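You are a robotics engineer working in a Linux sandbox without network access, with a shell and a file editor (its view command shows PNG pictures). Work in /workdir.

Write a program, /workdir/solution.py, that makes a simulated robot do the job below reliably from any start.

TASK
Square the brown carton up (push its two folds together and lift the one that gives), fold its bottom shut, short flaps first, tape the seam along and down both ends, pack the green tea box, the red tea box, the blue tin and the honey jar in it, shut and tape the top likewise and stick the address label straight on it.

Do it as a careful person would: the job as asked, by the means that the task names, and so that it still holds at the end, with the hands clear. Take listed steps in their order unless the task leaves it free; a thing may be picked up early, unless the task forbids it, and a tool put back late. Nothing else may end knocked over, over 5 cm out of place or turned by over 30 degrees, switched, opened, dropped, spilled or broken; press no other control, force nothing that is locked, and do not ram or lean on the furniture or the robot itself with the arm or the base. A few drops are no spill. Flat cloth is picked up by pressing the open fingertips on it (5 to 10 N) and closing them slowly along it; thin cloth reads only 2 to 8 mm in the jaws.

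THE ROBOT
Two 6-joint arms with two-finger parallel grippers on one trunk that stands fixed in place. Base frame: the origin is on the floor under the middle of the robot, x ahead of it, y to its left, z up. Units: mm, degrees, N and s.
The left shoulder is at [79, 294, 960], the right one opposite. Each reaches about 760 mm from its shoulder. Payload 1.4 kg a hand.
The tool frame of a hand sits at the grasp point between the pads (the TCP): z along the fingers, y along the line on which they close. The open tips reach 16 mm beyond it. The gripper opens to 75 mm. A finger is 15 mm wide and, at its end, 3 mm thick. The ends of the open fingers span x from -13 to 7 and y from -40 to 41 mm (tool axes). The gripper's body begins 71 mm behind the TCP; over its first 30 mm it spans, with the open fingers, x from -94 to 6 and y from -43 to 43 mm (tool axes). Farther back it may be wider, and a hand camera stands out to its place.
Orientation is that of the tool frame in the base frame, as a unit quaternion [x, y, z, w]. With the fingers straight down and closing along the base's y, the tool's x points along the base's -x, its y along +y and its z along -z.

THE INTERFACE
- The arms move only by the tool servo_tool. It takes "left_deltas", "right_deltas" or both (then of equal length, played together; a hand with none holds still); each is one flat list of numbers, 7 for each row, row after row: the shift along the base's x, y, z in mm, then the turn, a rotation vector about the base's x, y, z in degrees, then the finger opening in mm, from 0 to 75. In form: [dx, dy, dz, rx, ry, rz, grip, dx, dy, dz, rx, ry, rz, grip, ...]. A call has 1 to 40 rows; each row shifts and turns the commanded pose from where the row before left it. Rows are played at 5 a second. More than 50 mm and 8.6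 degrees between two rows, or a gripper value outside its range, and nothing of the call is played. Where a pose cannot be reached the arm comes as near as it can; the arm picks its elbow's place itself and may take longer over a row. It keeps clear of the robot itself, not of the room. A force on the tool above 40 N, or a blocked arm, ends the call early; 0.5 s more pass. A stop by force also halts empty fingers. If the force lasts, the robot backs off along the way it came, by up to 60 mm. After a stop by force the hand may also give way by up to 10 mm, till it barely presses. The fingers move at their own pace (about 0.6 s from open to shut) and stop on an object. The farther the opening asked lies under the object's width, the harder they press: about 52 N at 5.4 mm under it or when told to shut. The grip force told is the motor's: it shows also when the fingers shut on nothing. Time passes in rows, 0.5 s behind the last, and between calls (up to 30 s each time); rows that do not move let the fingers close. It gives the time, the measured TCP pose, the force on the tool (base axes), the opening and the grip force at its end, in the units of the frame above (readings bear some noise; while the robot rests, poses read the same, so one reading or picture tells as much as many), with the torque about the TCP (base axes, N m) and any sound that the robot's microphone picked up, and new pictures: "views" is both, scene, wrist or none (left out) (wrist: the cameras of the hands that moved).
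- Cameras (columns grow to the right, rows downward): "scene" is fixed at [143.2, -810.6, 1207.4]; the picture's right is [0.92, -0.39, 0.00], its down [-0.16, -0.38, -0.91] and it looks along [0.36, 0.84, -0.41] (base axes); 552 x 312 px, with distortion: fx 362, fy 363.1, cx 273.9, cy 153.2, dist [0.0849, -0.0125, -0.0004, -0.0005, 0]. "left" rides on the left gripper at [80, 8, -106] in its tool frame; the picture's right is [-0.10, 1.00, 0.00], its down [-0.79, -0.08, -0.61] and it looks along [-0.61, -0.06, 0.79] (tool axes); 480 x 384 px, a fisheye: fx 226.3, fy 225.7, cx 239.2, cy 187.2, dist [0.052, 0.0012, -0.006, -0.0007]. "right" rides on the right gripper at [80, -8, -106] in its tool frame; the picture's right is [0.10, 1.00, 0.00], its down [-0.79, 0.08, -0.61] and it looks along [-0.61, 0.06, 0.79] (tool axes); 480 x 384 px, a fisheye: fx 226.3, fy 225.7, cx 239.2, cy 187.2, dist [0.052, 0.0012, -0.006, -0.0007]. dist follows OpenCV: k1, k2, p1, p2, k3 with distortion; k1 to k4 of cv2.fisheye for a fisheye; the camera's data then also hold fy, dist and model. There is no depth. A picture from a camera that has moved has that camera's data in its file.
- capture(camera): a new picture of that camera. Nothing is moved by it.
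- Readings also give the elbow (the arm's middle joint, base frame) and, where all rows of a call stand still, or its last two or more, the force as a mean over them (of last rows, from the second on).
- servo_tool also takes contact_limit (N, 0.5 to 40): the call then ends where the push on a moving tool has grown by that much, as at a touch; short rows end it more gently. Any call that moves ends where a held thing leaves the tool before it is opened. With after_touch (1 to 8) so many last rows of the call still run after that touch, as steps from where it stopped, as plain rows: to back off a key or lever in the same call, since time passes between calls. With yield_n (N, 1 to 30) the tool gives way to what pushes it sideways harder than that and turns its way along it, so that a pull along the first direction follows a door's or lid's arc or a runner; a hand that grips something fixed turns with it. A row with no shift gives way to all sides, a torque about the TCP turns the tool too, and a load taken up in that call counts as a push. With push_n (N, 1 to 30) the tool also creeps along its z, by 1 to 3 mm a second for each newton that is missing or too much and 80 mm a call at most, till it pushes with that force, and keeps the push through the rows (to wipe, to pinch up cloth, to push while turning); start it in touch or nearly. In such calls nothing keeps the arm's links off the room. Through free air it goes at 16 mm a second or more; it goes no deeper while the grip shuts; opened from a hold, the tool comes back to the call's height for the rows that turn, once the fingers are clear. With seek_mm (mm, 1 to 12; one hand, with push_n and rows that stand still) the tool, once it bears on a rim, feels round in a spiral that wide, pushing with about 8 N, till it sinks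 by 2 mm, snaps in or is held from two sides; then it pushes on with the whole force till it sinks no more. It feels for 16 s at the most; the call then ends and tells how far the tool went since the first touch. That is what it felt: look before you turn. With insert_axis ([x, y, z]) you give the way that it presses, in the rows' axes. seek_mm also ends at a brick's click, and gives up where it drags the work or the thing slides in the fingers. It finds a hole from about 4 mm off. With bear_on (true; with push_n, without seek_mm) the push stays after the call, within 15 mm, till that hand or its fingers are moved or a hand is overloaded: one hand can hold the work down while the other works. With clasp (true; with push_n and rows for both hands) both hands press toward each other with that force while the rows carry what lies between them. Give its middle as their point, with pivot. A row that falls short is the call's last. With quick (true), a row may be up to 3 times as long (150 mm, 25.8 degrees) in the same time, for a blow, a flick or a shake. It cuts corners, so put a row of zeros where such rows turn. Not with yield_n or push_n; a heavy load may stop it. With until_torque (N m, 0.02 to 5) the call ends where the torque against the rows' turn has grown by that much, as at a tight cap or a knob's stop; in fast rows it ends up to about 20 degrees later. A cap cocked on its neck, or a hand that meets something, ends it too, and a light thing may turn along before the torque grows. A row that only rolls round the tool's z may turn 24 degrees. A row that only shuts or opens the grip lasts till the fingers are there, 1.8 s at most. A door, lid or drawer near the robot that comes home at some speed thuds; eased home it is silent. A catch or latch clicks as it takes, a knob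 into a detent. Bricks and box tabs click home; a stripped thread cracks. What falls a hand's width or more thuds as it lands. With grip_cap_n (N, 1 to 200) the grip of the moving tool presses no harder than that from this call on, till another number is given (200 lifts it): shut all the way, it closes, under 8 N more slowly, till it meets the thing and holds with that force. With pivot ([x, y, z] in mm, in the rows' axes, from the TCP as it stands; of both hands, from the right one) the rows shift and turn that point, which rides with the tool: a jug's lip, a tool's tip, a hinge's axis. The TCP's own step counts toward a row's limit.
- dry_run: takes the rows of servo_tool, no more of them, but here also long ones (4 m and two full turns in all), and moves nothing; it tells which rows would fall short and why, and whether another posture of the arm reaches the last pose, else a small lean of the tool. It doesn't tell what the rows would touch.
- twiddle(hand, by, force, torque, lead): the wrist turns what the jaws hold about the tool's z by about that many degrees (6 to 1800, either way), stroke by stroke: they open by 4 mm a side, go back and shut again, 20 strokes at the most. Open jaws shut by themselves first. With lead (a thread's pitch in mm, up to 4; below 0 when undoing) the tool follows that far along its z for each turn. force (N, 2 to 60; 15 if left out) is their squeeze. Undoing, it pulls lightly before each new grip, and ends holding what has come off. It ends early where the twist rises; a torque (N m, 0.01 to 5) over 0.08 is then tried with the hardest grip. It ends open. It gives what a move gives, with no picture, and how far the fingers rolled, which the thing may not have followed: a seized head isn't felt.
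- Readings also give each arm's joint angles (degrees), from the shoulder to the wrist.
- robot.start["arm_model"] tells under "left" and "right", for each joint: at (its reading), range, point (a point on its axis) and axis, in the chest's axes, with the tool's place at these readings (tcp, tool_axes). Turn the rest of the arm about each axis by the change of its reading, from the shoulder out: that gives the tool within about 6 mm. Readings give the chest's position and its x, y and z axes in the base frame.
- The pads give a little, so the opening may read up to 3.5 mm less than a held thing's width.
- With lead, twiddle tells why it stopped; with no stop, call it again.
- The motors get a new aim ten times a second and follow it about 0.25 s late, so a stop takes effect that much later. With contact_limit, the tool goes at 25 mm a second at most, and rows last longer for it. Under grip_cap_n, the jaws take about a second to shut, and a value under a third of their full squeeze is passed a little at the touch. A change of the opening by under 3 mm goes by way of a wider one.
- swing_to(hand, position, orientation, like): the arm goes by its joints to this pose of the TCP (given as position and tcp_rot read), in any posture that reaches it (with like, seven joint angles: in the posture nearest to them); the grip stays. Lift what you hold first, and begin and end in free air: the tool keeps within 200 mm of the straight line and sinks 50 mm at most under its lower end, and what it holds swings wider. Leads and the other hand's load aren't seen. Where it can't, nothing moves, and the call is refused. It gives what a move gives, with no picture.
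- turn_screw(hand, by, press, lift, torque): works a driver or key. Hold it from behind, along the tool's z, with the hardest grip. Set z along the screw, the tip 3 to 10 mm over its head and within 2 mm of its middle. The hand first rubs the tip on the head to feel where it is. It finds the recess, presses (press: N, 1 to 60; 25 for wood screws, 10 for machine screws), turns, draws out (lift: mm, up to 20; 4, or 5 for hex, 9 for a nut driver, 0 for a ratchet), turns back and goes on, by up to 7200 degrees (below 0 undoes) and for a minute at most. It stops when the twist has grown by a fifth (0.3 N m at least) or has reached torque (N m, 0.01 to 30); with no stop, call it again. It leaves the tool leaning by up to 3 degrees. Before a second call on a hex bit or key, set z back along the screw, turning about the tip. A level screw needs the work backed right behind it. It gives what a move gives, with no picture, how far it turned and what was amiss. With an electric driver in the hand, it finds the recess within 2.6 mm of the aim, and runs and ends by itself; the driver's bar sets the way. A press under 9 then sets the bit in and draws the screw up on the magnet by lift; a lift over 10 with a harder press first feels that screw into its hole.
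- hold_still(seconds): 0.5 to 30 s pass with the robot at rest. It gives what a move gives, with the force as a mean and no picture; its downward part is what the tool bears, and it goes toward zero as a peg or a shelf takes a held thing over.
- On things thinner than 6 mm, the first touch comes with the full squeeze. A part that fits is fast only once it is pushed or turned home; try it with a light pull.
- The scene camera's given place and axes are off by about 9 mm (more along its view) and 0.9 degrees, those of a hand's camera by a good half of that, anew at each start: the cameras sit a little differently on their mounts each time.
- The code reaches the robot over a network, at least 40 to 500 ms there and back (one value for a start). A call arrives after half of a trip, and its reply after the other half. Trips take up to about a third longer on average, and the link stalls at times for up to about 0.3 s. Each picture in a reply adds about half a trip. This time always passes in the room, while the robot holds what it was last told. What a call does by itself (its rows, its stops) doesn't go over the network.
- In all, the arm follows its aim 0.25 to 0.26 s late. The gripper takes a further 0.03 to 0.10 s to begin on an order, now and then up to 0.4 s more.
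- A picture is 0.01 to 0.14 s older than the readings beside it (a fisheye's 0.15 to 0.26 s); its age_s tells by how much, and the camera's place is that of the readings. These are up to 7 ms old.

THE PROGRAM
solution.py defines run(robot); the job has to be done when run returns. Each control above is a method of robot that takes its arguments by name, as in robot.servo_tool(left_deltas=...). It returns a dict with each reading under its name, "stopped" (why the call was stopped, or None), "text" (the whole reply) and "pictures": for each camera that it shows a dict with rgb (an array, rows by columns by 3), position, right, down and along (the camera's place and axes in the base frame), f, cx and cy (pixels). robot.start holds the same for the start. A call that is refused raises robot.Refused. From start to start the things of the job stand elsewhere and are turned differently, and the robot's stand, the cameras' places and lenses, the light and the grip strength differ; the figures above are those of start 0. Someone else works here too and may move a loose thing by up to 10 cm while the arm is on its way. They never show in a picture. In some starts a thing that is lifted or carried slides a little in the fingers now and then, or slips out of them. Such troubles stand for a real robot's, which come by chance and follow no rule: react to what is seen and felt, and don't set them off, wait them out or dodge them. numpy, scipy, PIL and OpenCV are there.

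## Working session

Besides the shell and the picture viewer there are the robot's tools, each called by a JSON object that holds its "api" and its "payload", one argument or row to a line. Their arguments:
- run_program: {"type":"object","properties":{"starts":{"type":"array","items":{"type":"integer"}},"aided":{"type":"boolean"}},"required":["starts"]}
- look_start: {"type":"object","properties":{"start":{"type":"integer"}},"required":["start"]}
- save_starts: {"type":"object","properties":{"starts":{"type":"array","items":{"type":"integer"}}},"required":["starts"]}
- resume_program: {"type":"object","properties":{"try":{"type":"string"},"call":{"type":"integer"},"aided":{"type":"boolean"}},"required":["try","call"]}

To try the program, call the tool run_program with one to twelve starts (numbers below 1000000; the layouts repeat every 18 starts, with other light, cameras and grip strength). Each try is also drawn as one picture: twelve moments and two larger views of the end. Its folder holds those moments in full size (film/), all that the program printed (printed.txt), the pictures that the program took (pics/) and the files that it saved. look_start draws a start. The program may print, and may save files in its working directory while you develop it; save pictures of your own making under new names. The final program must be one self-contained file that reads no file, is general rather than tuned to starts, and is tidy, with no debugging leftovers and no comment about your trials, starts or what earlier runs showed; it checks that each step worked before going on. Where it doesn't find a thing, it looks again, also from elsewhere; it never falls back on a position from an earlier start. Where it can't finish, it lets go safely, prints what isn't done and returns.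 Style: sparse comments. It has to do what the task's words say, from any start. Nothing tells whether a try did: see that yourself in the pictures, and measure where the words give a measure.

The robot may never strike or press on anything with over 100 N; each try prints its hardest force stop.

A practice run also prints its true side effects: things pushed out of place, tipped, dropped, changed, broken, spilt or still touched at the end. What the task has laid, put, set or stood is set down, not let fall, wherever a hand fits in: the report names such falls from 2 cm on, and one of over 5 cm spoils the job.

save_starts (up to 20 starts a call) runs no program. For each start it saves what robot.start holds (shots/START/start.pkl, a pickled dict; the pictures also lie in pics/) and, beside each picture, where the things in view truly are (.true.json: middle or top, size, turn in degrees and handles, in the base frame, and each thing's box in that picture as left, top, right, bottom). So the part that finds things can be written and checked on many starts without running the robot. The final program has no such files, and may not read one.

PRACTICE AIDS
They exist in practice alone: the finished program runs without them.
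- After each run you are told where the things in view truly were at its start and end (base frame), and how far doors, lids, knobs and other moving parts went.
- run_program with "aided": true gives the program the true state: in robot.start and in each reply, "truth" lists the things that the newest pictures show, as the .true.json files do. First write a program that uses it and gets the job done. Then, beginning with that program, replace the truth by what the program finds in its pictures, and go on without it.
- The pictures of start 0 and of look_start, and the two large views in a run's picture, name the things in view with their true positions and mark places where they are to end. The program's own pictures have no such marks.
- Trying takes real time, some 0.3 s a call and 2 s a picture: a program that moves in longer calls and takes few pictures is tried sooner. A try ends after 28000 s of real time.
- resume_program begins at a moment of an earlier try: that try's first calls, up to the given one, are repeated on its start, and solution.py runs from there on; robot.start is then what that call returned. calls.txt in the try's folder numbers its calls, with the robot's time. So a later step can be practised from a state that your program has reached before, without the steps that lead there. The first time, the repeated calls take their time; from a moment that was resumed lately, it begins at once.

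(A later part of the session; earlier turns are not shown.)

```bash
cd /workdir && cat src/find.py src/dev.py
```

```text
PARK = np.array([-25.0, 5.0, 85.0, 75.0, 90.0, 0.0])
UNSEEN = [STAND, MAST, box(np.eye(4), [0, -2000, 0], [2000, 2000, 830]),
          box(pose([500, -280, TABLE], turn(Y, 36)), [0, -330, 0], [100, 330, 340])]
OVERVIEW = {'left': [(600, 30), (600, 230), (450, 340), (310, 230), (330, 30)], 'right': [(470, -620), (620, -300), (400, -200)]}
GAUGING = {  # postures that tell the joints' errors apart while the middle of the table is in view
    'left': [(49, 40, 68, 71, 77, -85), (46, 43, 75, 44, 47, -98), (26, 38, 124, -51, 16, -101), (19, 25, 146, -69, 22, -100),
             (23, -12, 139, -10, 47, -68), (50, 2, 132, -17, 84, 7), (20, 25, 142, -53, 42, 96), (52, 14, 126, -25, 71, 84),
             (48, 61, 41, 58, 84, 44), (10, 50, 69, 74, 53, 14)],
    'right': [(37, 49, 73, 79, 139, 11), (35, 45, 63, 78, 97, 53), (36, 10, 132, 2, 134, 99), (51, 5, 145, -2, 147, -9),
              (41, 4, 141, 35, 118, -101), (-18, 47, 58, 78, 60, -88), (-32, -3, 140, 9, 30, -97), (-49, 28, 124, 66, 25, -33),
              (-26, -23, 121, 70, 32, 3), (-37, 39, 90, 80, 67, -20)]}
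WHERE = {  # the hand that sees it best, the middle and half range of x, y and heading, and the search's grain
    'carton': ('right', (430, -240, -90), (230, 230, 45), 20),
    'leaflet': ('right', (630, -260, -90), (190, 230, 20), 16),
    'tape gun': ('right', (510, -570, 10), (270, 230, 60), 11),
    'label feeder': ('left', (590, 90, -90), (280, 280, 50), 14),
    'green tea box': ('left', (480, 120, 0), (320, 330, 90), 13),
    'red tea box': ('left', (480, 120, 0), (320, 330, 90), 13),
    'blue tin': ('left', (480, 120, 0), (320, 330, 0), 5),
    'honey jar': ('left', (480, 120, 0), (320, 330, 0), 5),
}


def slack(thing):
    return [15.0, 15.0, 0.0, 6.0 * (thing.name not in GOODS[2:])]


def balance(views, carton):
    """Sets each camera's gains by the colour of the flat carton."""
    P = at(carton.T, grid(range(-140, 141, 20), [4], range(-80, 81, 20)))
    for arm in {view.arm for view in views}:
        rgb = np.vstack([sample(v.raw, v.project(P))[sample(v.clear, v.project(P)) > 0.9] for v in views if v.arm is arm])
        if len(rgb) > 30:
            arm.gain = np.float32(CARD_RGB / np.median(rgb, 0))


def shown(views, P, colour):
    """How much each point looks like the colour in the views that have it."""
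    like = seen = 0.0
    for view in views:
        px = view.project(P)
        like = like + sample(view.clear, px) * likeness(sample(view.rgb, px), colour)
        seen = seen + sample(view.clear, px)
    return like / (seen + 0.01)


class Finder(Rig):
    """Keeps track of the things on the table."""

    def __init__(self, robot):
        super().__init__(robot)
        self.things, self.edge = {}, None

    @property
    def carton(self):
        return self.things['carton']

    def others(self, *names):
        return [thing for name, thing in self.things.items() if name not in names]

    def boxes(self, *without):
        if self.edge is None:
            return UNSEEN
        return [STAND, MAST, TOP] + [b for thing in self.others(*without) for b in thing.boxes()]

    def park(self, *hands):
        for h in hands:
            if np.abs(self.aim[h] - PARK).max() > 0.1:
                self.travel(h, PARK, self.boxes())

    def view(self, h):
        shapes = [self.shape(hand) for hand in HANDS]
        return View(self.now['pictures'][h], self.arm[h], self.q[h], *map(np.concatenate, zip(*shapes)))

    def look(self, h, target, distance=280.0, towards=Z):
        self.travel(h, self.vantage(h, target, self.boxes(), distance, towards), self.boxes(), views='wrist', rest=2)
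        return self.view(h)

    def locate(self, views, thing, ranges, grain):
        """Searches round where the thing is thought to be, coarsely and then finely."""
        size = max(np.linalg.norm(at(T, prism.corners)[:, :2] - thing.state[:2], axis=1).max() for T, prism in thing.parts())
        steps = np.array([grain, grain, np.degrees(1.5 * grain / size)])
        taken = [t.state[:2] for t in self.others(thing.name) if t.name in GOODS and thing.name in GOODS]
        for fineness in (1.0, 0.4):
            tried = [np.linspace(-r, r, 1 + 2 * int(np.ceil(r / s / fineness))) for r, s in zip(ranges, steps)]
            score = search(views, thing, *tried, max(4.0, 0.8 * fineness * grain), taken)
            ranges = np.minimum(ranges, 1.6 * steps)
        return score

    def find(self, name, views):
        """Searches the thing's whole part of the table, with more pictures from other sides if need be."""
        h, (x, y, yaw), ranges, grain = WHERE[name]
        views = [view for view in views if view.arm.hand == h or name in ('carton', 'leaflet')]
        for side in (None, -0.5 * X + 0.4 * Y, -0.5 * X - 0.4 * Y):
            if side is not None:
                self.park(other(h))
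                views = [self.look(h, [*spot, TABLE], 330.0, Z + side) for spot in OVERVIEW[h]]
            thing = Carton(x, y, yaw) if name == 'carton' else Thing(name, [x, y, TABLE, yaw])
            if views and self.locate(views, thing, ranges, grain) > (0.38 if name in GOODS else 0.24):
                self.things[name] = thing
                return thing
        raise Failed(f'the {name} is not to be seen')

    def survey(self):
        """Finds everything, and gauges both arms on it."""
        high, views, arms = [self.view(h) for h in HANDS], [], list(self.arm.values())
        for h in HANDS:
            self.park(other(h))
            high += [self.look(h, [*spot, TABLE], 330.0) for spot in OVERVIEW[h]]
            for q in GAUGING[h]:
                self.travel(h, np.array(q, float), UNSEEN, views='wrist', rest=2, step=40.0)
                views.append(self.view(h))
        views += high
        carton = self.find('carton', high)
        for used, reaches in ((high, (25, 18, 12, 8)), (views, (20, 14, 9, 6, 4))):
            balance(views, carton)
            fit(used, [carton], [slack(carton)], (), reaches, arms)
        balance(views, carton)
        for name in list(WHERE)[1:]:
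            self.find(name, high)
        things, leaflet = self.others('leaflet'), self.things['leaflet']
        if fit(views, things, [slack(t) for t in things], [leaflet], (7, 4, 2.5, 2.5), arms)[0][0] < 0.6:
            raise Failed('the pictures of the carton do not agree')
        fit(views, [leaflet], [slack(leaflet)], things, (10, 6, 4))
        xs = np.arange(100.0, 520.0, 4.0)
        teal = shown(high, grid(xs, range(-500, 201, 10), [TABLE]), TEAL).reshape(len(xs), -1).mean(1)
        self.edge = xs[np.argmin(np.cumsum(teal - 0.4 * teal.max()))]


import pickle, time, glob, os
np.set_printoptions(precision=1, suppress=True, linewidth=200, legacy='1.25')
_print = print
def print(*a):
    with open('out.txt', 'a') as f: _print(' '.join(' '.join(str(x) for x in a).replace('. ', ' ').replace('.]', ']').split()).replace('[ ', '['), file=f)
def short_name(t): return t['name'].replace('brown carton ', '').replace('red tape', 'tape').replace('carton leaflet', 'leaflet').replace('address ', '')
def true_carton(T):
    """Frame with z toward the bottom flaps, y toward the back wall; skew; flap angles (bottom first)."""
    a = [T[k]['now'] if k != 'back wall' else 180 - T[k]['now'] for k in ('left wall', 'right wall', 'back wall') if k in T]
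    a = a[0] if a else 90.0
    e = np.array([cd(a), 0, sd(a)]); n = np.array([sd(a), 0, -cd(a)]); o = -75 * e
    side = {'front': (o, -Z, 50.75), 'back': (o + 150 * e, Z, 50.75), 'left': (-110 * X, -n, 47.25), 'right': (110 * X, n, 47.25)}
    A, B, D, E = [], [], [], []
    for k, (c, out, hv) in side.items():
        name = 'brown carton' if k == 'front' else k + ' wall'
        if name in T: A.append(c + 1.75 * out); B.append(T[name]['centre'])
        if k != 'front' and name in T: D.append(-Y); E.append(T[name]['axis'])
        for end, s in (('top', 1), ('bottom', -1)):
            t = T.get('%s %s flap' % (k, end))
            if t: A.append(c + s * hv * Y + 1.75 * out); B.append(t['pivot']); D.append(np.cross(s * Y, -out)); E.append(t['axis'])
    if len(A) < 2: return None, a
    A, B = np.array(A), np.array(B, float)
    R = Rot.align_vectors(np.vstack([B - B.mean(0), 60 * np.array(E)]), np.vstack([A - A.mean(0), 60 * np.array(D)]))[0].as_matrix()
    return pose(B.mean(0) - R @ A.mean(0), R @ np.column_stack([X, Z, -Y])), a

class Dev:
    SKIP = ('robot', 'now', 'q', 'live', 'dice')
    def __init__(self, robot, res=None):
        self.truth, self.n, self.live, self.gauge = {}, 0, False, np.eye(4)
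        super().__init__(robot)
        if res:
            for d in glob.glob('/workdir/runs/%03d_start*' % res):
                for p in glob.glob(d + '/state*.pkl'):
                    e = pickle.load(open(p, 'rb'))
                    if all(np.allclose(e['key'][k], robot.start[k], atol=.25) for k in e['key']): break
                else: continue
                break
            else: raise Exception('no state')
            self.load(e)
        self.live = True
        self.note(self.now)
    def load(self, e):
        self.__dict__.update({k: v for k, v in e['self'].items() if k not in ('arm', 'things')})
        for h in HANDS: self.arm[h].__dict__.update(e['self']['arm'][h])
        self.things = {}
        for k, d in e['self']['things'].items():
            self.things[k] = Carton(0, 0, 0) if k == 'carton' else Thing(k, []); self.things[k].__dict__.update(d)
    def mark(self, tag):
        d = {k: v for k, v in self.__dict__.items() if k not in self.SKIP}
        d.update(arm={h: self.arm[h].__dict__ for h in HANDS}, things={k: t.__dict__ for k, t in self.things.items()}, tag=tag)
        pickle.dump(dict(self=d, now={k: v for k, v in self.now.items() if k != 'pictures'}, key={k: self.now[k] for k in ('left_joint angles', 'right_joint angles')}), open('state%03d_%s.pkl' % (self.n, tag), 'wb'))
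        self.show('== ' + tag, [])
    def take(self, r):
        super().take(r)
        if self.live:
            self.n += 1
            odd = [l[:170] for l in r['text'].split('\n') if l and not l.startswith(('left_', 'right_', 'time_s', 'chest')) and 'joints allow' not in l and l != 'heard: rip']
            if odd: print('   #%d' % self.n, odd)
            self.note(r)
    def note(self, r):
        for t in r.get('truth', []): self.truth[short_name(t)] = dict(t, n=self.n)
        e = {k: v for k, v in r.items() if k != 'pictures'}
        with open('log.pkl', 'ab') as f: pickle.dump(dict(e, n=self.n, aim=self.aim, tool={h: self.tool(h) for h in HANDS}), f)
    def view(self, h):
        v = super().view(h)
        pickle.dump(dict(v.__dict__, raw=np.asarray(self.now['pictures'][h]['rgb'], np.uint8), clear=v.clear.astype(np.uint8), arm=v.arm.__dict__, truth=self.truth, gauge=self.gauge, things={k: t.__dict__ for k, t in self.things.items()}), open('view%03d%s.pkl' % (self.n, h[0]), 'wb'))
        return v
    def survey(self):
        super().survey()
        if self.truth: 
            D = self.carton.T @ inv(true_carton(self.truth)[0]); self.gauge = pose([0, 0, 0], turn(Z, heading(D[:3, 0])))
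            self.gauge[:2, 3] = (self.carton.state[:3] - at(self.gauge, true_carton(self.truth)[0][:3, 3]))[:2]
            print('edge', self.edge, 'err', *['%.0f' % self.err(k) for k in list(WHERE)[2:]])
    def err(self, k): return np.hypot(*(at(self.gauge, self.truth[k]['centre']) - self.things[k].state[:3])[:2]) if k in self.truth else -1
    def true(self):
        K, a = true_carton({k: t for k, t in self.truth.items() if t.get('n') == self.n})
        if K is not None:
            K = self.gauge @ K
            if K[:3, 2] @ self.carton.T[:3, 2] < -.5: K = K @ spun(X, 180)
        return K
    def stance(self, h, marks, grip, boxes, *a, **kw):
        S = super().stance(h, marks, grip, boxes, *a, **kw); rivals = kw.get('rivals')
        if S.cost > getattr(self, 'why', 1.5):
            import inspect
            arm = self.arm[h]; s = ''
            for k, (t, (T, F, touched)) in enumerate(zip(np.linspace(-.5, .5, len(marks)), marks)):
                q, m = arm.solve(T @ pose(R=from_rotvec(t * S.spin)) @ S.G); a = q + arm.give(q, F, inv(S.G)[:3, 3]); riv = rivals and rivals[min(k, len(rivals) - 1)]
                mm = np.minimum(np.minimum(a - LOW, HIGH - a) + 2, np.minimum(q - LOW, HIGH - q))
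                P = arm.balls(q, grip); gt = (gaps(P, touched) - arm.radii) / arm.room; gt[TIPS] = 9; gb = (gaps(P, boxes) - arm.radii) / arm.room
                v = {'J%d' % (mm.argmin() + 1): min(m, mm.min()) / 9, 'carton%d' % gt.argmin(): gt.min(), 'room%d' % gb.argmin(): gb.min(), 'rival': arm.clearance(q, grip, [], other=riv), 'aimed': arm.clearance(a, grip, [STAND], other=riv)}
                s += ''.join(' %d:%s=%.1f' % (k, n, x) for n, x in v.items() if x < .5)
            print('why', inspect.stack()[1].function, h, '%.1f' % S.cost, s[:110])
        return S
    def show(self, tag='', hands=HANDS, tips=None, K=None):
        s = '#%d t%.0f %s' % (self.n, self.now['time_s'], tag); C = self.true()
        for h in hands:
            s += ' %s%s' % (h[0], at(inv(K if K is not None else C if C is not None else self.carton.T) @ self.tool(h), (tips or {}).get(h, TIP)).round())
        T = {k: t for k, t in self.truth.items() if t.get('n') == self.n}
        if C is not None: D = inv(self.carton.T) @ C; s += ' dC%s%s' % (D[:3, 3].round(), rotvec(D[:3, :3]).round())
        s += ' ' + ' '.join('%s%.0f' % (''.join(w[0] for w in k.split()[:2]), t['now']) for k, t in sorted(T.items()) if 'now' in t and abs(t['now']) > 1.5 and k not in ('back wall', 'right wall' if 'left wall' in T else '') and not ('bottom' in k and self.carton.state[9] > 45))
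        print(s)

def guarded(f):
    def run(robot):
        try: f(robot)
        except Exception as e:
            import traceback
            print('EXC', repr(e)[:200], *['%s:%d' % (t.name, t.lineno) for t in traceback.extract_tb(e.__traceback__)][1:])
    return run
```

```bash
cd /workdir && cat exp/lib1.py; echo ------; cat exp/f2.py; echo -----; cat exp/f3.py; echo ------; cat exp/g1.py; echo -----; cat exp/g2.py
```

```text
TIP = np.array([-3., 0, 16])
def upright(g):
    K = g.carton()
    return pose(K[:3, 3], turn(Z, heading(K[:3, 0])))
def fold(g, B, k, top, base, hold, F0):
    K = upright(g); C = Carton(K, base); G = {}
    def fr(h, a, off=0):
        H = K @ C.hinge(k[h], a)
        return pose(at(H, [0, 4 + off, 60]), np.eye(3)), -H[:3, 1]
    A = np.linspace(0, top, 6); riv = None
    for h in HANDS:
        marks = [(fr(h, a)[0], F0*fr(h, a)[1], C.boxes([a if i in k.values() else base[i] for i in range(4)])) for a in A]
        cost, G[h] = g.stance(h, TIP, marks, 0, B, lambda R: (top == 100)*(1 - R[:, :, 0] @ (K @ C.hinge(k[h]))[:3, 1]), rivals=riv, swing=True)
        riv = [(g.arm[h].balls(g.reach(h, m[0] @ G[h](a/top)), 0), RADII) for a, m in zip(A, marks)]
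        print(h, round(cost, 2), G[h](0)[:3, 2], G[h](1)[:3, 2], G[h](1)[:3, 0])
    def P(h, a, off=0, F=0): T, n = fr(h, a, off); return g.reach(h, T @ G[h](a/top), F*n, TIP)
    for h in HANDS: g.travel(h, P(h, 0, 20), B + C.boxes(), 0)
    g.settle(**{h: P(h, 0, 8) for h in HANDS}); g.show('', K=K)
    F = {h: F0*.6 for h in HANDS}
    def step(a):
        g.move(8, **{h: P(h, a, 0, F[h]) for h in HANDS}); g.show('%d %.1f %.1f' % (a, F['left'], F['right']), [])
        for h in HANDS:
            T, n = fr(h, a); soft = (at(g.arm[h].tool(P(h, a, 0, 1)), TIP) - T[:3, 3]) @ n
            F[h] = np.clip(F[h] + (T[:3, 3] - at(g.tool(h), TIP)) @ n / soft, 0, 9)
    for a in list(range(8, top, 12)) + [top]: step(a)
    g.move(**g.aim, views='scene')
    for i in range(hold): g.take(g.robot.hold_still(seconds=10))
    g.move(10, **{h: [P(h, a, 0, F[h]*max(0, 2.5*a/top-1.5)) for a in np.linspace(top, top*.5, 6)] + [P(h, top*.5, 20)] for h in HANDS}, views='scene'); g.show()

def carry(g, B, C, path, driver=None, up=0, F=7):
    G = {}; K = path[0]
    def fr(h, T, off=0):
        A = T @ pose([-SIDE[h]*(113.5 + off), 0, up])
        return A if h == driver else pose(A[:3, 3], turn(Z, .5*wrap(heading(T[:3, 0]) - heading(K[:3, 0]))))
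    for h in HANDS:
        s = SIDE[h]
        ch = np.array([turn(X, phi) @ axes(s*X, Y) @ turn(Y, tau) for phi in range(0, 360, 15) for tau in range(-45, 40, 5)])
        marks = [(fr(h, T), s*F*T[:3, 0], Carton(T, C.near, C.far).boxes()) for T in path]
        if h == driver: cost, G[h] = g.stance(h, TIP, marks, 70, B, lambda R: .2*np.abs(R[:, 2, 1]) + .5*(1 - s*R[:,0,2]), choices=ch)
        else: cost, G[h] = g.stance(h, TIP, marks, 0, B, lambda R: 1 - s*R[:, :, 2] @ K[:3, 0])
        print(h, round(cost, 2), (fr(h,K) @ G[h]())[:3, 2], (fr(h,K) @ G[h]())[:3, 0])
    def P(h, T, off=0, F=0): return g.reach(h, fr(h, T, off) @ G[h](), SIDE[h]*F*T[:3, 0], TIP)
    for h in HANDS: g.travel(h, P(h, K, 20), B + C.boxes(), 70*(h == driver))
    g.settle(**{h: P(h, K, 12) for h in HANDS})
    g.move(6, **{h: [P(h, K, 3), P(h, K, 3, F)] for h in HANDS})
    g.move(12, **{h: [P(h, T, 3, F) for T in path[1:]] for h in HANDS})
    g.move(6, **{h: [P(h, path[-1], 3), P(h, path[-1], 25)] for h in HANDS}); g.show('carried', K=g.carton())


PARK = {h: np.array([0., 5, 85, 75, 90, 0]) for h in HANDS}
def park(g, B, hands=HANDS):
    for h in hands: g.travel(h, PARK[h], B)
def tuck(g, B, k, near, top=150):
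    K = upright(g); C = Carton(K, near); a0 = near[k]
    def fr(a, off=0):
        H = K @ C.hinge(k, a); n = -H[:3, 1]; d = unit(n*.6 - Z)
        return pose(at(H, [0, 5 + off, 58])), d / (d @ n)
    def boxes(a): return C.boxes([a if i == k else near[i] for i in range(4)])
    A = np.linspace(a0, top, 5); S = {}
    for h in HANDS:
        S[h] = g.stance(h, TIP, [(fr(a)[0], 3.5*fr(a)[1], boxes(a)) for a in A], 0, B, lambda R: 1 + R[:, 2, 2], swing=True)
    h = min(S, key=lambda h: S[h][0]); G = S[h][1]
    print(h, [round(s[0], 2) for s in S.values()], G(0)[:3, 2], G(1)[:3, 2], G(1)[:3, 0])
    def P(a, F, off=0): T, n = fr(a, off); return g.reach(h, T @ G((a-a0)/(top-a0)), F*n, TIP)
    park(g, B + C.boxes(), [other(h)])
    g.travel(h, P(a0, 0, 15), B + C.boxes(), 0); g.settle(**{h: P(a0, 0, 8)})
    way = [P(a, min(4.3, .5 + (a - a0)/12)) for a in np.linspace(a0, top, 10)]
    g.move(8, **{h: way}); g.take(g.robot.hold_still(seconds=8)); g.show('deep', [h], K=K)
    g.move(10, **{h: [P(a, max(0, 3*(a-110)/40), 3) for a in np.linspace(top, 90, 6)] + [P(85, 0, 25)]}); g.show('', [])
def shift(g, B, K1, near):
    K = upright(g)
    carry(g, B, Carton(K, near), [K] + [pose([0,0,10]) @ blend(K, K1, t) for t in np.linspace(0, 1, 6)] + [K1], up=30, F=5)
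    if hasattr(g.robot, 'fake'): g.carton = lambda: K1
def pinches(s):
    return np.array([axes([-s*sd(f), 0, -cd(f)], c*np.cross(Y, [-s*sd(f), 0, -cd(f)])) for f in range(0, 115, 5) for c in (1, -1)])
def twist(g, B, h, k, near, top=76, K1=None):
    K = upright(g); C = Carton(K, near)
    s = np.sign(C.hinge(k)[0, 0]) * -SIDE[h]
    def fr(a): return K @ C.hinge(k, a) @ pose([s*102, 0, 63])
    def boxes(a): return [b for i, b in enumerate(C.boxes()) if i != 3*k + 1]
    A = np.linspace(0, top, 5)
    cost, G = g.stance(h, [0,0,0], [(fr(a), -5*Z, boxes(a)) for a in A], 4, B, choices=pinches(s)); G = G()
    print(h, round(cost, 2), G[:3, 2], G[:3, 0])
    g.travel(h, fr(0) @ G @ pose([0, 0, -45]), B + C.boxes(), 36); g.settle(**{h: g.aim[h]})
    g.move(10, **{h: fr(0) @ G}); g.move(grip=0, rest=3, **{h: g.aim[h]}); g.show('grip %.1f' % g.now[h + '_opening'], [h], K=K)
    if K1 is not None:
        D = inv(K) @ fr(0) @ G
        g.move(8, **{h: [g.reach(h, pose([0,0,8]) @ blend(K, K1, t) @ D, Z) for t in (0,.5,1)] + [K1 @ D]}); K = K1; g.show('shifted', [h], K=K)
        if hasattr(g.robot, 'fake'): g.carton = lambda: K1
    g.move(8, **{h: [g.reach(h, fr(a) @ G, -5*Z) for a in np.linspace(0, top + 2, 12)]}, views='scene'); g.take(g.robot.hold_still(seconds=8)); g.show('', [h], K=K)
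    g.move(8, **{h: [g.reach(h, fr(a) @ G, -F*Z) for a, F in zip(np.linspace(top, .6*top, 4), (5, 3, 1.5, 0))]})
    g.move(grip=24, rest=1, **{h: g.aim[h]}); g.move(10, **{h: fr(.6*top) @ G @ pose([0, 0, -45])}); g.show('', [])
def clamp(g, B, h, near, u, F=12, liking=lambda R: 0):
    K = upright(g); C = Carton(K, near)
    def fr(a, off=0): return K @ pose([u, 0, 50.75 + 60*cd(a) + 3.5 + off])
    def op(a): return 2*(76.75 - 60*sd(a))
    A = np.linspace(min(near[1], near[3]), 90, 5)
    ch = np.array([turn(Y, f) @ axes(-Z, c*X) for f in range(-60, 61, 5) for c in (1, -1)])
    cost, G = g.stance(h, TIP, [(fr(a, 3), -F*Z, C.boxes([90, a, 90, a])) for a in A], 70, B, liking, choices=ch); G = G()
    print(h, round(cost, 2), G[:3, 2], G[:3, 0])
    g.travel(h, fr(A[0], 25) @ G, B + C.boxes(), min(75, op(A[0]))); g.settle(**{h: fr(A[0], 10) @ G})
    for a, f in zip(A, np.linspace(2, F, 5)): g.move(10, grip=min(75, op(a)), **{h: g.reach(h, fr(a) @ G, -f*Z, TIP)}); g.show('', [h], K=K)
GRIP = pose([-48, -17.5, 0], axes([sd(20), 0, -cd(20)], X))
ROLLER = np.array([141.5, -50.5, 0])
GUN = np.array([(x, -17.5, 0, 20) for x in (-135, -100, -65)] + [(36 + 30*cd(a), 8 + 30*sd(a), 0, 30) for a in range(0, 360, 60)] + [(110, -25, 0, 26)], float)
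def fetch(g, B):
    t = g.truth['red tape gun']; T = pose([*t['centre'][:2], 769], turn(Z, t['yaw'])) @ GRIP
    while g.arm['right'].solve(T)[0][5] > 113: T = pose(T[:3, 3], turn(Z, 1) @ T[:3, :3])
    g.travel('right', pose([0,0,60]) @ T, B, 60); g.settle(right=pose([0,0,20]) @ T); g.settle(right=T)
    g.move(grip=0, rest=4, right=g.aim['right'])
    g.arm['right'].hold(np.column_stack([at(inv(GRIP), GUN[:, :3]), GUN[:, 3]]), 4.0, at(inv(GRIP), [15, -5, 0]))
    g.move(10, right=pose([0,0,90]) @ T); g.show('gun %.1f' % g.now['right_opening'], ['right'])
def gunpose(K, u, w, down): return K @ pose([u, 0, w], axes(-Y, -Z) @ turn(Z, -down)) @ pose(-ROLLER) @ GRIP
RT = at(inv(GRIP), ROLLER)
def force(g, h, point=TIP):
    a = g.arm[h]; J = np.array([a.give(g.q[h], f, point) for f in np.eye(3)]).T
    return np.linalg.lstsq(J, g.aim[h] - g.q[h], rcond=None)[0]
CAM = {h: pose([80, 8*SIDE[h], -106], axes([-.61, -.06*SIDE[h], .79], [-.1*SIDE[h], 1, 0])) for h in HANDS}
def look(g, h, eye, target, B, views='wrist'):
    d = unit(np.asarray(target) - eye); c = CAM[h][:3,:3] @ [0, -.35, .94]
    cost, G = g.stance(h, CAM[h][:3, 3], [(pose(eye), (0,0,0), [])], g.grip[h], B, lambda R: 6*(1 - R @ c @ d), rivals=[g.shape(other(h))])
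    g.travel(h, pose(eye) @ G(), B, views=views, rest=1)
------

def run(robot):
    g = Rig(robot, 1)
    def frame():
        c = g.truth['inside']
        return pose([c['top'][0], c['top'][1], 740], turn(Z, c['yaw'])) @ pose([0,45,0])
    C = frame()
    def P(p, R, tip): return C @ pose(p, R) @ pose(-np.array(tip, float))
    RL = axes([0.35, sd(40), -cd(40)], -X); tl = [-3, 0, 16]
    RR = axes([-sd(28), 0, -cd(28)], -Y); tr = [-3, -39, 16]
    def tp(t=''): g.show(t); print('    tips', at(inv(frame()), at(g.read('left'), tl)), at(inv(frame()), at(g.read('right'), tr)))
    g.move(left=P([22, -140, 60], RL, tl), right=P([285, -100, 60], RR, tr), grip=dict(left=0, right=75))
    g.move(left=P([22, -135, 9], RL, tl), right=P([272, -100, -3], RR, tr), step=10); 
    g.fix(left=P([22, -135, 9], RL, tl)); tp()
    g.move(left=pose(C[:3,:3]@[0,12,0])@g.cmd['left'], step=3); tp()
    g.move(left=pose(C[:3,:3]@[0,6,-8])@g.cmd['left'], step=3); tp()
    g.move(left=g.loaded('left', g.read('left'), [0,0,-8], at(g.read('left'), tl)), step=5); tp()
    C = frame()
    def arc(a):
        k = min(1, a/30)
        r = 150-10*k
        T = P([110+r*cd(a)+4*sd(a), -100, -2+5*k+r*sd(a)-4*k*cd(a)], RR, tr)
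        return g.loaded('right', T, C[:3,:3]@(np.array([-2.5*sd(a),0,2.5*cd(a)])*k+np.array([-5,0,0])*(1-k)), at(T,tr))
    for a0 in range(0, 120, 30):
        g.move(right=[arc(a) for a in range(a0, a0+33, 3)], step=8); tp(a0+30)
    g.move(right=g.loaded('right', g.read('right'), C[:3,:3]@[-1.5,0,-4], at(g.read('right'), tr)), step=5); tp()
    g.move(left=[g.read('left'), P([22, -145, 40], RL, tl)], views='scene'); tp('unpin')
    for a in (135, 145, 155):
        C = frame()
        T = P([110+140*cd(a)+4*sd(a), -100, 3+140*sd(a)-4*cd(a)], RR, tr)
        g.move(right=g.loaded('right', T, C[:3,:3]@[-1,0,-4], at(T,tr)), step=4); tp(a)
    g.move(right=g.cmd['right'], rest=10, views='scene'); tp()
    for a in (135, 115, 95, 75):
        g.move(right=P([110+140*cd(a)+4*sd(a), -100, 3+140*sd(a)-4*cd(a)], RR, tr), step=8); tp(a)
    g.move(right=g.cmd['right'], rest=25, views='scene'); tp()
-----

def run(robot):
    g = Rig(robot, 1, (27,14))
    def frame():
        c = g.truth['inside']
        return pose([c['top'][0], c['top'][1], 740], turn(Z, c['yaw'])) @ pose([0,45,0])
    C = frame()
    def P(p, R, tip): return C @ pose(p, R) @ pose(-np.array(tip, float))
    RL = axes([0.35, sd(40), -cd(40)], -X); tl = [-3, 0, 16]
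    RR = axes([-sd(28), 0, -cd(28)], -Y); tr = [-3, -39, 16]
    def tp(t=''): g.show(t,['right'])
    g.move(left=[P([-120, -160, 70], RL, tl), P([-250, -150, 170], RL, tl)], views='scene'); tp('unpin')
    for top in (145, 160):
        a0 = int(g.truth['left wall']['now']); C = frame()
        def arc(a, k):
            T = P([110+140*cd(a)+4*sd(a), -100, 3+140*sd(a)-4*cd(a)], RR, tr)
            return g.loaded('right', T, k*C[:3,:3]@[-1,0,-4], at(T,tr))
        g.move(right=[arc(a,1) for a in np.linspace(a0,top,5)], step=4, views='scene'); tp(top)
        g.move(right=[arc(a,.5) for a in np.linspace(top,120,5)], step=4); tp(top)
    for a in (110,100,90,80,70):
        g.move(right=arc(a,0), step=4); tp(a)
    g.move(right=g.cmd['right'], rest=35, views='scene'); tp()
------

TIP = np.array([-3., 0, 16])
def run(robot):
    g = DevRig(robot, 1, (28, 25))
    K = g.carton(); C = Carton(K); B = true_boxes(g)
    c0 = K[:3, 3]; u = K[:3, 0]
    c1 = np.array([420, -180, 740 + 126.])
    def way(t):
        a = 90*t
        c = c0 + t*(c1 - c0); c[2] = 740 + 126*sd(a) + 79*cd(a) + 20
        return pose(c, turn(u, -a) @ K[:3, :3])
    path = [K] + [way(t) for t in np.linspace(0, 1, 7)] + [pose([0, 0, -23]) @ way(1)]
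    G = {}; grip = dict(left=0, right=70)
    def fr(h, T, off=0):
        F = T @ pose([-SIDE[h]*(113.5 + off), 0, 0])
        return F if h == 'right' else pose(F[:3, 3])
    for h in HANDS:
        s = SIDE[h]
        ch = np.array([turn(X, phi) @ axes(s*X, Y) @ turn(Y, tau) for phi in range(0, 360, 15) for tau in range(-45, 40, 5)])
        marks = [(fr(h, T), s*8*u, Carton(T).boxes()) for T in path]
        t0 = time.time()
        if h == 'right': cost, G[h] = g.stance(h, TIP, marks, 70, B, lambda R: .2*np.abs(R[:, 2, 1]) + .5*(1+R[:,0,2]), choices=ch, free=False)
        else: cost, G[h] = g.stance(h, TIP, marks, 0, B, lambda R: 1 - R[:, :, 2] @ u)
        print(h, cost, (fr(h,K) @ G[h])[:3, 2], (fr(h,K) @ G[h])[:3, 0], time.time() - t0)
    def P(h, T, off=0, F=0): return g.reach(h, fr(h, T, off) @ G[h], SIDE[h]*F*T[:3, 0], TIP)
    for h in HANDS: g.travel(h, P(h, K, 20), B + C.boxes(), grip[h])
    g.settle(**{h: P(h, K, 12) for h in HANDS}); g.show('', K=K)
    g.move(6, **{h: [P(h, K, 3), P(h, K, 3, 8)] for h in HANDS}, views='scene'); g.show('', K=g.carton())
    g.move(12, **{h: [P(h, T, 3, 8) for T in path[1:5]] for h in HANDS}, views='scene'); g.show('', K=g.carton())
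    g.move(12, **{h: [P(h, T, 3, 8) for T in path[5:]] for h in HANDS}); g.show('', K=g.carton())
    g.move(6, **{h: [P(h, path[-1], 3), P(h, path[-1], 25)] for h in HANDS}, views='scene'); g.show('', K=g.carton())
-----

@guarded
def run(robot):
    g = DevRig(robot, 1, (45, 161)); K = upright(g); C = Carton(K, [90]*4)
    B = true_boxes(g, ['red tape gun', 'address label'])
    G = pose(R=turn(Y, 4) @ axes([cd(20), -sd(20), 0], [sd(20), cd(20), 0])) @ pose(-TIP)
    def P(u, h, e=0): return K @ pose([u, -30, 54.3 + h], turn(Y, e)) @ G
    def sh(s=''):
        t = g.truth['address label']; g.show(s, K=K); print('   ', at(inv(K), t['centre']), round(t["yaw"] + 90 - heading(K[:3,0])), t['tilt'], t['foot_top_z'], t['n'])
    g.show(); g.move(left=[pose([10,50,20]) @ g.tool('left'), pose([10,50,110]) @ g.tool('left')])
    g.travel('left', P(-42, 65), B + C.boxes(), step=20); g.settle(left=P(-42, 50)); sh()
    g.move(5, left=P(-38, 32, 4), views='scene'); sh()
    g.move(5, left=P(-42, 10, 20), views='scene'); sh()
    cost, S = g.stance('right', TIP, [(K @ pose([u, -30, 55]), -6*Z, C.boxes()) for u in (45, -50)], 30, B, lambda R: 2*(1 + R[:,2,2]), rivals=[g.shape('left'), None], choices=np.array([turn(Y, f) @ axes(-Z, c*X) for f in range(-40, 41, 5) for c in (1, -1)])); S = S(); print(cost, S[:3,2], S[:3,0])
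    def W(u, h=0, F=0): return g.reach('right', K @ pose([u, -30, 55 + h]) @ S, -F*Z, TIP)
    g.travel('right', W(42, 25), B + C.boxes(), 30); g.move(8, right=[W(42), W(42, 0, 6)], views='scene'); sh('press')
    g.move(grip=10, rest=2, left=g.aim['left']); sh('open')
    g.move(5, left=P(-90, 15, 20), views='scene'); sh('off')
    park(g, B + C.boxes(), ['left'])
    g.move(6, right=W(-55, 0, 6)); sh('wiped')
    g.move(10, right=[W(-50), W(-50, 40)], views='both'); sh()
```

```bash
cd /workdir && cat fake.py; echo -----; cat lib.py; echo ----; cat pv; cat last; ls runs | tr '\n' ' '; echo; cat exp/g3.py | head -50
```

```text
import sys,os
from lib import *
class Fake:
    class Refused(Exception): pass
    fake=True
    def __init__(s,st,res=None):
        s.start=dict(start(st)); s.start['truth']=list(truth(st).values())
        if res:
            s.start=[dict(e) for e in log((res[0],st)) if e['n']==res[1]][0]
        s.start['text']=''; s.start['stopped']=None
        s.T={h:chain(h,s.start['sent'][h] if 'sent' in s.start else np.delete(s.start[h+'_joint angles'],2))[0] for h in HANDS}; s.t=0
    def servo_tool(s,**k):
        r=dict(s.start)
        for h in HANDS:
            for row in np.reshape(k.get(h+'_deltas',[]),(-1,7)):
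                assert np.linalg.norm(row[:3])<50 and np.linalg.norm(row[3:6])<8.6,row
                s.T[h]=pose(s.T[h][:3,3]+row[:3],from_rotvec(row[3:6])@s.T[h][:3,:3]); s.t+=.2
            r[h+'_joint angles']=list(np.insert(joints(h,s.T[h])[0],2,0))
        r['time_s']=s.t; r['pictures']={}
        return r
    def capture(s,**k): return s.servo_tool()
    hold_still=capture
os.makedirs('/tmp/fake',exist_ok=True); os.chdir('/tmp/fake'); os.system('rm -f *; touch out.txt')
a=[int(x) for x in sys.argv[1:]]
ns={}; exec(compile(open('/workdir/solution.py').read(),'/workdir/solution.py','exec'),ns)
try: ns['run'](Fake(a[0],a[1:]))
finally: os.system('grep -v "^#" out.txt | cut -c1-160 | head -40')
-----
import json,pickle,glob
for f in ('kin','body','shape','cam','rig','find','carton','tape','pack','dev'): exec(compile(open(f'/workdir/src/{f}.py').read(),f'/workdir/src/{f}.py','exec'))
print=_print
np.set_printoptions(precision=1, suppress=True, linewidth=200)
from PIL import Image
def start(i): return pickle.load(open(f'/workdir/shots/{i}/start.pkl','rb'))
def truth(i):
    T={}
    for c in ['scene','right','left']:
        for t in json.load(open(f'/workdir/shots/{i}/pics/000_{c}.true.json'))['things']: T[t['name']]=t
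    return T
def rundir(k):
    if k==-1: return sorted(glob.glob('/workdir/runs/*'))[-1]
    if isinstance(k,tuple): return sorted(glob.glob(f'/workdir/runs/{k[0]:03d}_*start{k[1]}'))[0]
    return sorted(glob.glob(f'/workdir/runs/{int(k):03d}_*'))[0]
def log(k):
    out=[]
    with open(rundir(k)+'/log.pkl','rb') as f:
        while True:
            try: out.append(pickle.load(f))
            except EOFError: return out
def ortho(v,z,x0,x1,y0,y1,res=2):
    xs=np.arange(x1,x0,-res); ys=np.arange(y1,y0,-res)
    P=np.stack(list(np.meshgrid(xs,ys,indexing='ij'))+[np.full((len(xs),len(ys)),z)],-1).astype(float)
    m=v.project(P).astype(np.float32)
    return cv2.remap(v.rgb,m[...,0],m[...,1],cv2.INTER_LINEAR)
def tile(ims,cols,out='/workdir/v/a.png'):
    h=max(i.shape[0] for i in ims); w=max(i.shape[1] for i in ims)
    W=np.zeros((h*((len(ims)+cols-1)//cols),w*cols,3),np.uint8)
    for k,i in enumerate(ims):
        if i.ndim==2: i=np.dstack([i]*3)
        W[k//cols*h:k//cols*h+i.shape[0],k%cols*w:k%cols*w+i.shape[1]]=i
    Image.fromarray(W).save(out)

def flat_truth(T):
    T={k.replace('brown carton ',''):v for k,v in T.items()}
    M={'brown carton':(0,0),'left wall':(-35,0),'back wall':(149.9,0),'right wall':(185.2,0),'left bottom flap':(-35,-84.9),'left top flap':(-35,84.9),'right bottom flap':(185.2,-84.9),'right top flap':(185.2,84.9),'front bottom flap':(0,-88.8),'front top flap':(0,88.8),'back bottom flap':(149.9,-88.8),'back top flap':(149.9,88.8)}
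    a=np.array([complex(*M[k]) for k in M if k in T]); b=np.array([complex(*T[k]['centre'][:2]) for k in M if k in T])
    r=np.vdot(a-a.mean(),b-b.mean()); r/=abs(r); o=b.mean()-r*a.mean()
    return pose([o.real,o.imag,740],turn(Z,np.degrees(np.angle(r))))

def plan(v,F,x0,x1,y0,y1,res=.5,grid=20):
    xs=np.arange(x0,x1,res); ys=np.arange(y1,y0,-res)
    P=np.stack(list(np.meshgrid(xs,ys))+[np.zeros((len(ys),len(xs)))],-1)
    m=v.project(at(F,P)).astype(np.float32)
    im=cv2.remap(v.rgb,m[...,0],m[...,1],cv2.INTER_CUBIC)
    if grid:
        for x in range(int(np.ceil(x0/grid))*grid,x1,grid):
            cv2.putText(im,str(x),(int((x-x0)/res)-8,10),0,.35,(255,255,0))
            for y in range(int(np.ceil(y0/grid))*grid,y1,grid):
                cv2.circle(im,(int((x-x0)/res),int((y1-y)/res)),1,(0,255,0),-1)
                cv2.putText(im,str(y),(0,int((y1-y)/res)+3),0,.35,(255,255,0))
    return im

def true_things(T):
    W={}
    for k in SHAPES:
        n={'tape gun':'red tape gun','leaflet':'carton leaflet'}.get(k,k)
        if n in T:
            t=T[n]; p=at(pose(t['centre'],turn(Z,t['yaw'])),[0,-94*(k=='leaflet'),0]); W[k]=Thing(k,[*p[:2],740,t['yaw']])
    F=flat_truth(T); W['carton']=Carton(*at(F,[75,0,0])[:2],heading(F[:3,0]))
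    return W
def survey(st,cal=False):
    T,V=pickle.load(open(f'/workdir/data/s{st}.pkl','rb')); arms={h:Arm(h) for h in HANDS}; out=[]
    if cal:
        c=pickle.load(open('/workdir/cal.pkl','rb'))
        for h in HANDS: arms[h].state,arms[h].gain=c[st,h]
    for h,q,q0,pic in V:
        v=View(pic,arms[h],q,arms[h].balls(q,75),RADII); v.q0=q0; out.append(v)
    return true_things(T),arms,out
def draw(v,things,others=(),reach=2.5,sc=1):
    im=cv2.resize(np.clip(v.rgb,0,255).astype(np.uint8),None,fx=sc,fy=sc,interpolation=cv2.INTER_CUBIC)
    P,m,n,part,ok=v.edges([p for t in things for p in t.parts()],[p for t in others for p in t.parts()],reach); px=v.project(P)
    for p,a,o in zip(px,m,ok):
        p,a=[tuple(int(x) for x in (z+.5)*sc) for z in (p,a)]
        if o: cv2.line(im,p,a,(255,0,255))
        cv2.circle(im,p,1,(0,255,0) if o else (255,0,0),-1)
    return im[:int(280*sc)]
----
#!/bin/bash
# pv cols scale glob... : montage of the last run's pictures
cd /workdir; d=${D:-$(ls -d runs/* | tail -1)}; c=$1; s=$2; shift; shift; fs=""
for p in "$@"; do for f in $d/pics/${p%%@*}.png; do if [[ $p == *@* ]]; then fs="$fs $f@${p##*@}"; else fs="$fs $f"; fi; done; done
rm -f v/a.png; ./mont.py v/a.png $c $s $fs
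#!/bin/bash
cd /workdir; d=$(ls -d runs/* | tail -1); echo $d $(date +%T); cat $d/out.txt | cut -c1-260 | tail -${1:-60}
002_start8 003_start0 004_start17 005_start10 006_start1 006_start10 006_start14 007_start10 008_start10 009_start10 010_start1 011_start1 012_start1 013_start10 014_start10 015_start10 016_start10 017_start10 018_start0 018_start5 019_start0 020_start0 021_start0 022_start0 023_start0 024_start0 025_start10 026_start10 027_start1 028_start1 029_start1 030_start1 031_start1 032_start1 033_start1 034_start1 035_start1 036_start1 037_start1 038_start1 039_start1 040_start1 041_start1 042_start1 043_start1 044_start1 045_start1 046_start1 047_start0 047_start1 047_start2 047_start3 047_start4 047_start5 047_start6 047_start7 047_start8 048_start9 049_start0 049_start1 049_start2 049_start3 049_start4 049_start5 049_start6 049_start7 049_start8 050_start10 050_start11 050_start12 050_start13 050_start14 050_start15 050_start16 050_start17 

def run(robot):
    g = DevRig(robot, 1, (33, 51))
    L = []
    with open('/workdir/runs/033_start1/log.pkl', 'rb') as f:
        for i in range(26): L.append(pickle.load(f))
    L = {e['n']: e for e in L}
    def go(ns): g.move(10, **{h: [L[n]['aim'][h] for n in ns] for h in HANDS})
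    g.move(6, **{h: L[51]['aim'][h] + k*(L[51]['aim'][h] - L[49]['aim'][h]) for h, k in (('left', .25), ('right', .7))})
    g.take(robot.hold_still(seconds=12)); g.show('held', [])
    go([53,54,55,56,57,58]); g.show('up', [])
    B = true_boxes(g)
    K = upright(g); K1 = pose([410, -170, 866], turn(Z, -45))
    carry(g, B, Carton(K, [70,0,70,0]), [K] + [pose([0,0,10]) @ blend(K, K1, t) for t in np.linspace(0, 1, 6)] + [K1], up=30, F=5)
    if hasattr(robot, 'fake'): g.carton = lambda: K1
    fold(g, B, dict(left=1, right=3), 90, [85, 0, 85, 0], 1, 7)
```

```bash
cd /workdir && ls runs/043_start1 runs/046_start1; for r in 041 042 043 044 045; do echo "--- $r"; f=$(ls runs/${r}_start1/*.py 2>/dev/null | head -1); [ -n "$f" ] && awk '/^@guarded/{p=1} p' $f; done
```

```text
runs/043_start1:
calls.txt
film
film.png
log.pkl
out.txt
pics
printed.txt
solution.py

runs/046_start1:
calls.txt
film
film.png
log.pkl
out.txt
pics
printed.txt
solution.py
--- 041
@guarded
def run(robot):
    g = DevRig(robot, 1, (40, 122)); K = upright(g)
    def sh(t=''): g.show(t, ['right'], tips=dict(right=RT), K=K)
    def P(u, w, d, F=(0,0)): return g.reach('right', gunpose(K, u, w, d), K[:3,:3] @ [F[0], 0, F[1]], RT)
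    g.move(15, right=[P(145, 90, -5), P(100, 90, -45)])
    g.settle(right=P(100, 85, -45)); sh(); print(g.truth['red tape gun'], at(g.tool('right') @ inv(GRIP), [0,0,0]))
    g.move(8, right=[P(100, 66, -45), P(100, 66, -45, (0, -9))], rest=5, views='scene'); sh('top')
    g.move(5, right=[P(60, 66, -40, (0, -9)), P(20, 66, -25, (0, -9))], views='scene'); sh('rolled')
    g.move(8, right=[P(20, 66, -25), P(20, 100, -25)], left=g.aim['left'], views='both'); sh('lifted')
--- 042
@guarded
def run(robot):
    g = DevRig(robot, 1, (41, 128)); K = upright(g); C = Carton(K, [90]*4)
    B = true_boxes(g, ['red tape gun'])
    def sh(t=''): g.show('%s %s' % (t, force(g, 'right', RT) @ K[:3,:3]), ['right'], tips=dict(right=RT), K=upright(g))
    def P(u, w, d, F=(0,0)): return g.reach('right', gunpose(K, u, w, d), K[:3,:3] @ [F[0], 0, F[1]], RT)
    riv = [g.shape('right', P(*a)) for a in ((30,66,-25),(-30,66,-35),(-80,66,-45),(-125,50,-55),(-125,0,-55))]
    A = K @ pose([-20, 58, 55])
    cost, G = g.stance('left', TIP, [(A, -9*Z, C.boxes())]*5, 0, B, lambda R: 1 + R[:,2,2], rivals=riv); T = A @ G(); print(cost, G()[:3,2], G()[:3,0])
    g.move(12, left=[g.q['left'], pose([0,0,25]) @ g.tool('left')]); sh('left off')
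    g.travel('left', pose([0,0,20]) @ T, B + C.boxes(), 0)
    def L(F): return g.reach('left', T, K[:3,:3] @ [F, 0, -9], TIP)
    g.move(12, left=[T, L(0)])
    g.move(6, right=[P(20, 64, -25, (-2, -8)), P(-45, 64, -38, (-2, -8)), P(-110, 64, -52, (-2, -8))], views='scene'); sh('end')
    g.move(6, right=[P(-113.5 - 11*sd(a), 54 + 11*cd(a), -55, (-2*cd(a) + 5*sd(a), -6*cd(a) - 2*sd(a))) for a in (0, 30, 60, 90)], left=[L(0), L(0), L(-1), L(-2)]); sh('corner')
    g.move(6, right=[P(-124, 0, -55, (5, -2))], views='scene'); sh('down')
    for d in (-42, -30, -18): g.move(6, right=[P(-124 - max(0, d + 42)*.4, 0, d, (6, -2))], views='scene'); sh('tilt %d' % d)
    g.move(8, right=[P(-175, 0, -30)], views='scene'); sh('away')
--- 043
@guarded
def run(robot):
    g = DevRig(robot, 1, (42, 139)); K = upright(g); C = Carton(K, [90]*4)
    B = true_boxes(g, ['red tape gun'])
    def sh(t=''): g.show('%s %s' % (t, force(g, 'right', RT) @ K[:3,:3]), ['right'], tips=dict(right=RT), K=upright(g))
    def P(u, w, d, F=(0,0)): return g.reach('right', gunpose(K, u, w, d), K[:3,:3] @ [F[0], 0, F[1]], RT)
    g.move(12, left=[g.q['left'], pose([0,0,25]) @ g.tool('left')])
    park(g, B + C.boxes(), ['left'])
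    g.travel('right', P(160, 0, 0), B + C.boxes(), step=25)
    look(g, 'left', at(K, [-230, 40, 90]), at(K, [-110, 0, 20]), B + C.boxes())
    look(g, 'left', at(K, [-150, 130, 60]), at(K, [-110, 0, 20]), B + C.boxes())
    A = K @ pose([-10, 0, 55])
    cost, G = g.stance('left', TIP, [(A, -9*Z, C.boxes())], 30, B, lambda R: 1 + R[:,2,2], rivals=[g.shape('right', P(120, 0, -5))]); T = A @ G(); print(cost, G()[:3,2], G()[:3,0])
    g.travel('left', pose([0,0,20]) @ T, B + C.boxes(), 0)
    def L(F): return g.reach('left', T, K[:3,:3] @ [F, 0, -11], TIP)
    g.move(12, left=[T, L(2)])
    g.settle(right=P(140, 0, 0))
    for d, F in ((0, 4), (0, 6), (0, 8), (20, 4), (20, 7)):
        g.move(8, right=[P(135, 0, d), P(122, 0, d), P(122, 0, d, (-F, 0))], left=[L(2), L(2), L(F*.6)], rest=3); sh('wall %d %d' % (d, F))
        if 'rip' in g.now['text'].replace('grip', ''): break
        g.move(6, right=[P(122, 25, d, (-F, 1.5))], views='scene'); sh('up')
        if 'rip' in g.now['text'].replace('grip', ''): break
--- 044
@guarded
def run(robot):
    g = DevRig(robot, 1, (43, 144)); K = upright(g); C = Carton(K, [90]*4)
    B = true_boxes(g, ['red tape gun']) + C.boxes()
    t = g.truth['address label']; A = pose(t['centre'], turn(Z, t['yaw'] + 90))
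    def sh(s=''): g.show('%s %.1f %s' % (s, g.now['left_opening'], force(g, 'left')), ['left'], K=A); print({k: v for k, v in g.truth['address label'].items() if k not in ('name', 'size')})
    look(g, 'left', at(A, [-150, 40, 80]), at(A, [-30, 0, 0]), B)
    look(g, 'left', at(A, [-70, 150, 20]), at(A, [-30, 0, 0]), B)
    ch = np.array([turn(Y, e) @ axes([cd(f), sd(f), 0], c*np.array([-sd(f), cd(f), 0])) for e in (0, 4, 8) for f in range(-60, 41, 10) for c in (1, -1)])
    B2 = true_boxes(g, ['red tape gun', 'address label']) + C.boxes()
    cost, G = g.stance('left', TIP, [(A @ pose([x, 0, 0]), (0,0,0), []) for x in (-42, -80, -150)], 20, B2, lambda R: 1 - R[:,0,2], choices=ch); G = G(); print(cost, G[:3,2], G[:3,0])
    P = lambda x, z=0: A @ pose([x, 0, z]) @ G
    g.travel('left', P(-85), B, 24); g.settle(left=P(-72)); g.move(left=g.aim['left'], views='both'); sh('before')
    g.move(8, left=P(-42)); g.move(grip=0, rest=3, left=g.aim['left'], views='wrist'); sh('grip')
    g.move(5, left=P(-85), views='wrist'); sh('pull')
    g.move(5, left=P(-125, 8), views='both'); sh('pull')
    g.move(10, left=P(-140, 70), views='both'); sh('up')
--- 045
@guarded
def run(robot):
    g = DevRig(robot, 1, (44, 156)); K = upright(g); C = Carton(K, [90]*4)
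    B = true_boxes(g, ['red tape gun', 'address label'])
    T = pose([425,-641,769], turn(Z, 10)) @ GRIP
    g.travel('right', pose([0,0,50]) @ T, B + C.boxes(), step=25); g.move(8, right=pose([0,0,-2]) @ T); g.arm['right'].hold(); g.move(right=T)
    g.move(grip=60, rest=2, right=T); g.move(right=pose([0,0,70]) @ T)
    G = pose(R=turn(Y, 4) @ axes([cd(20), -sd(20), 0], [sd(20), cd(20), 0])) @ pose(-TIP)
    def P(u, h, e=0): return K @ pose([u, -30, 54.3 + h], turn(Y, e)) @ G
    def sh(s=''):
        t = g.truth['address label']; g.show(s, K=K); print('   ', at(inv(K), t['centre']), t['yaw'] + 90 - heading(K[:3,0]), t['tilt'], t['foot_top_z'], t['n'])
    g.travel('left', P(-42, 65), B + C.boxes(), step=20); g.settle(left=P(-42, 50)); sh()
    g.move(5, left=P(-38, 32, 4), views='scene'); sh()
    g.move(5, left=P(-42, 10, 20), views='scene'); sh()
    cost, S = g.stance('right', TIP, [(K @ pose([u, -30, 55]), -6*Z, C.boxes()) for u in (45, -50)], 30, B, lambda R: 2*(1 + R[:,2,2]), rivals=[g.shape('left'), None], choices=np.array([turn(Y, f) @ axes(-Z, c*X) for f in range(-40, 41, 5) for c in (1, -1)])); S = S(); print(cost, S[:3,2], S[:3,0])
    def W(u, h=0, F=0): return g.reach('right', K @ pose([u, -30, 55 + h]) @ S, -F*Z, TIP)
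    g.travel('right', W(42, 25), B + C.boxes(), 30); g.move(8, right=[W(42), W(42, 0, 6)], views='scene'); sh('press')
    g.move(grip=10, rest=2, left=g.aim['left']); sh('open')
    g.move(5, left=P(-90, 15, 20), views='scene'); sh('off')
    park(g, B + C.boxes(), ['left'])
    g.move(6, right=W(-55, 0, 6)); sh('wiped')
    g.move(10, right=[W(-50), W(-50, 40)], views='both'); sh()
```

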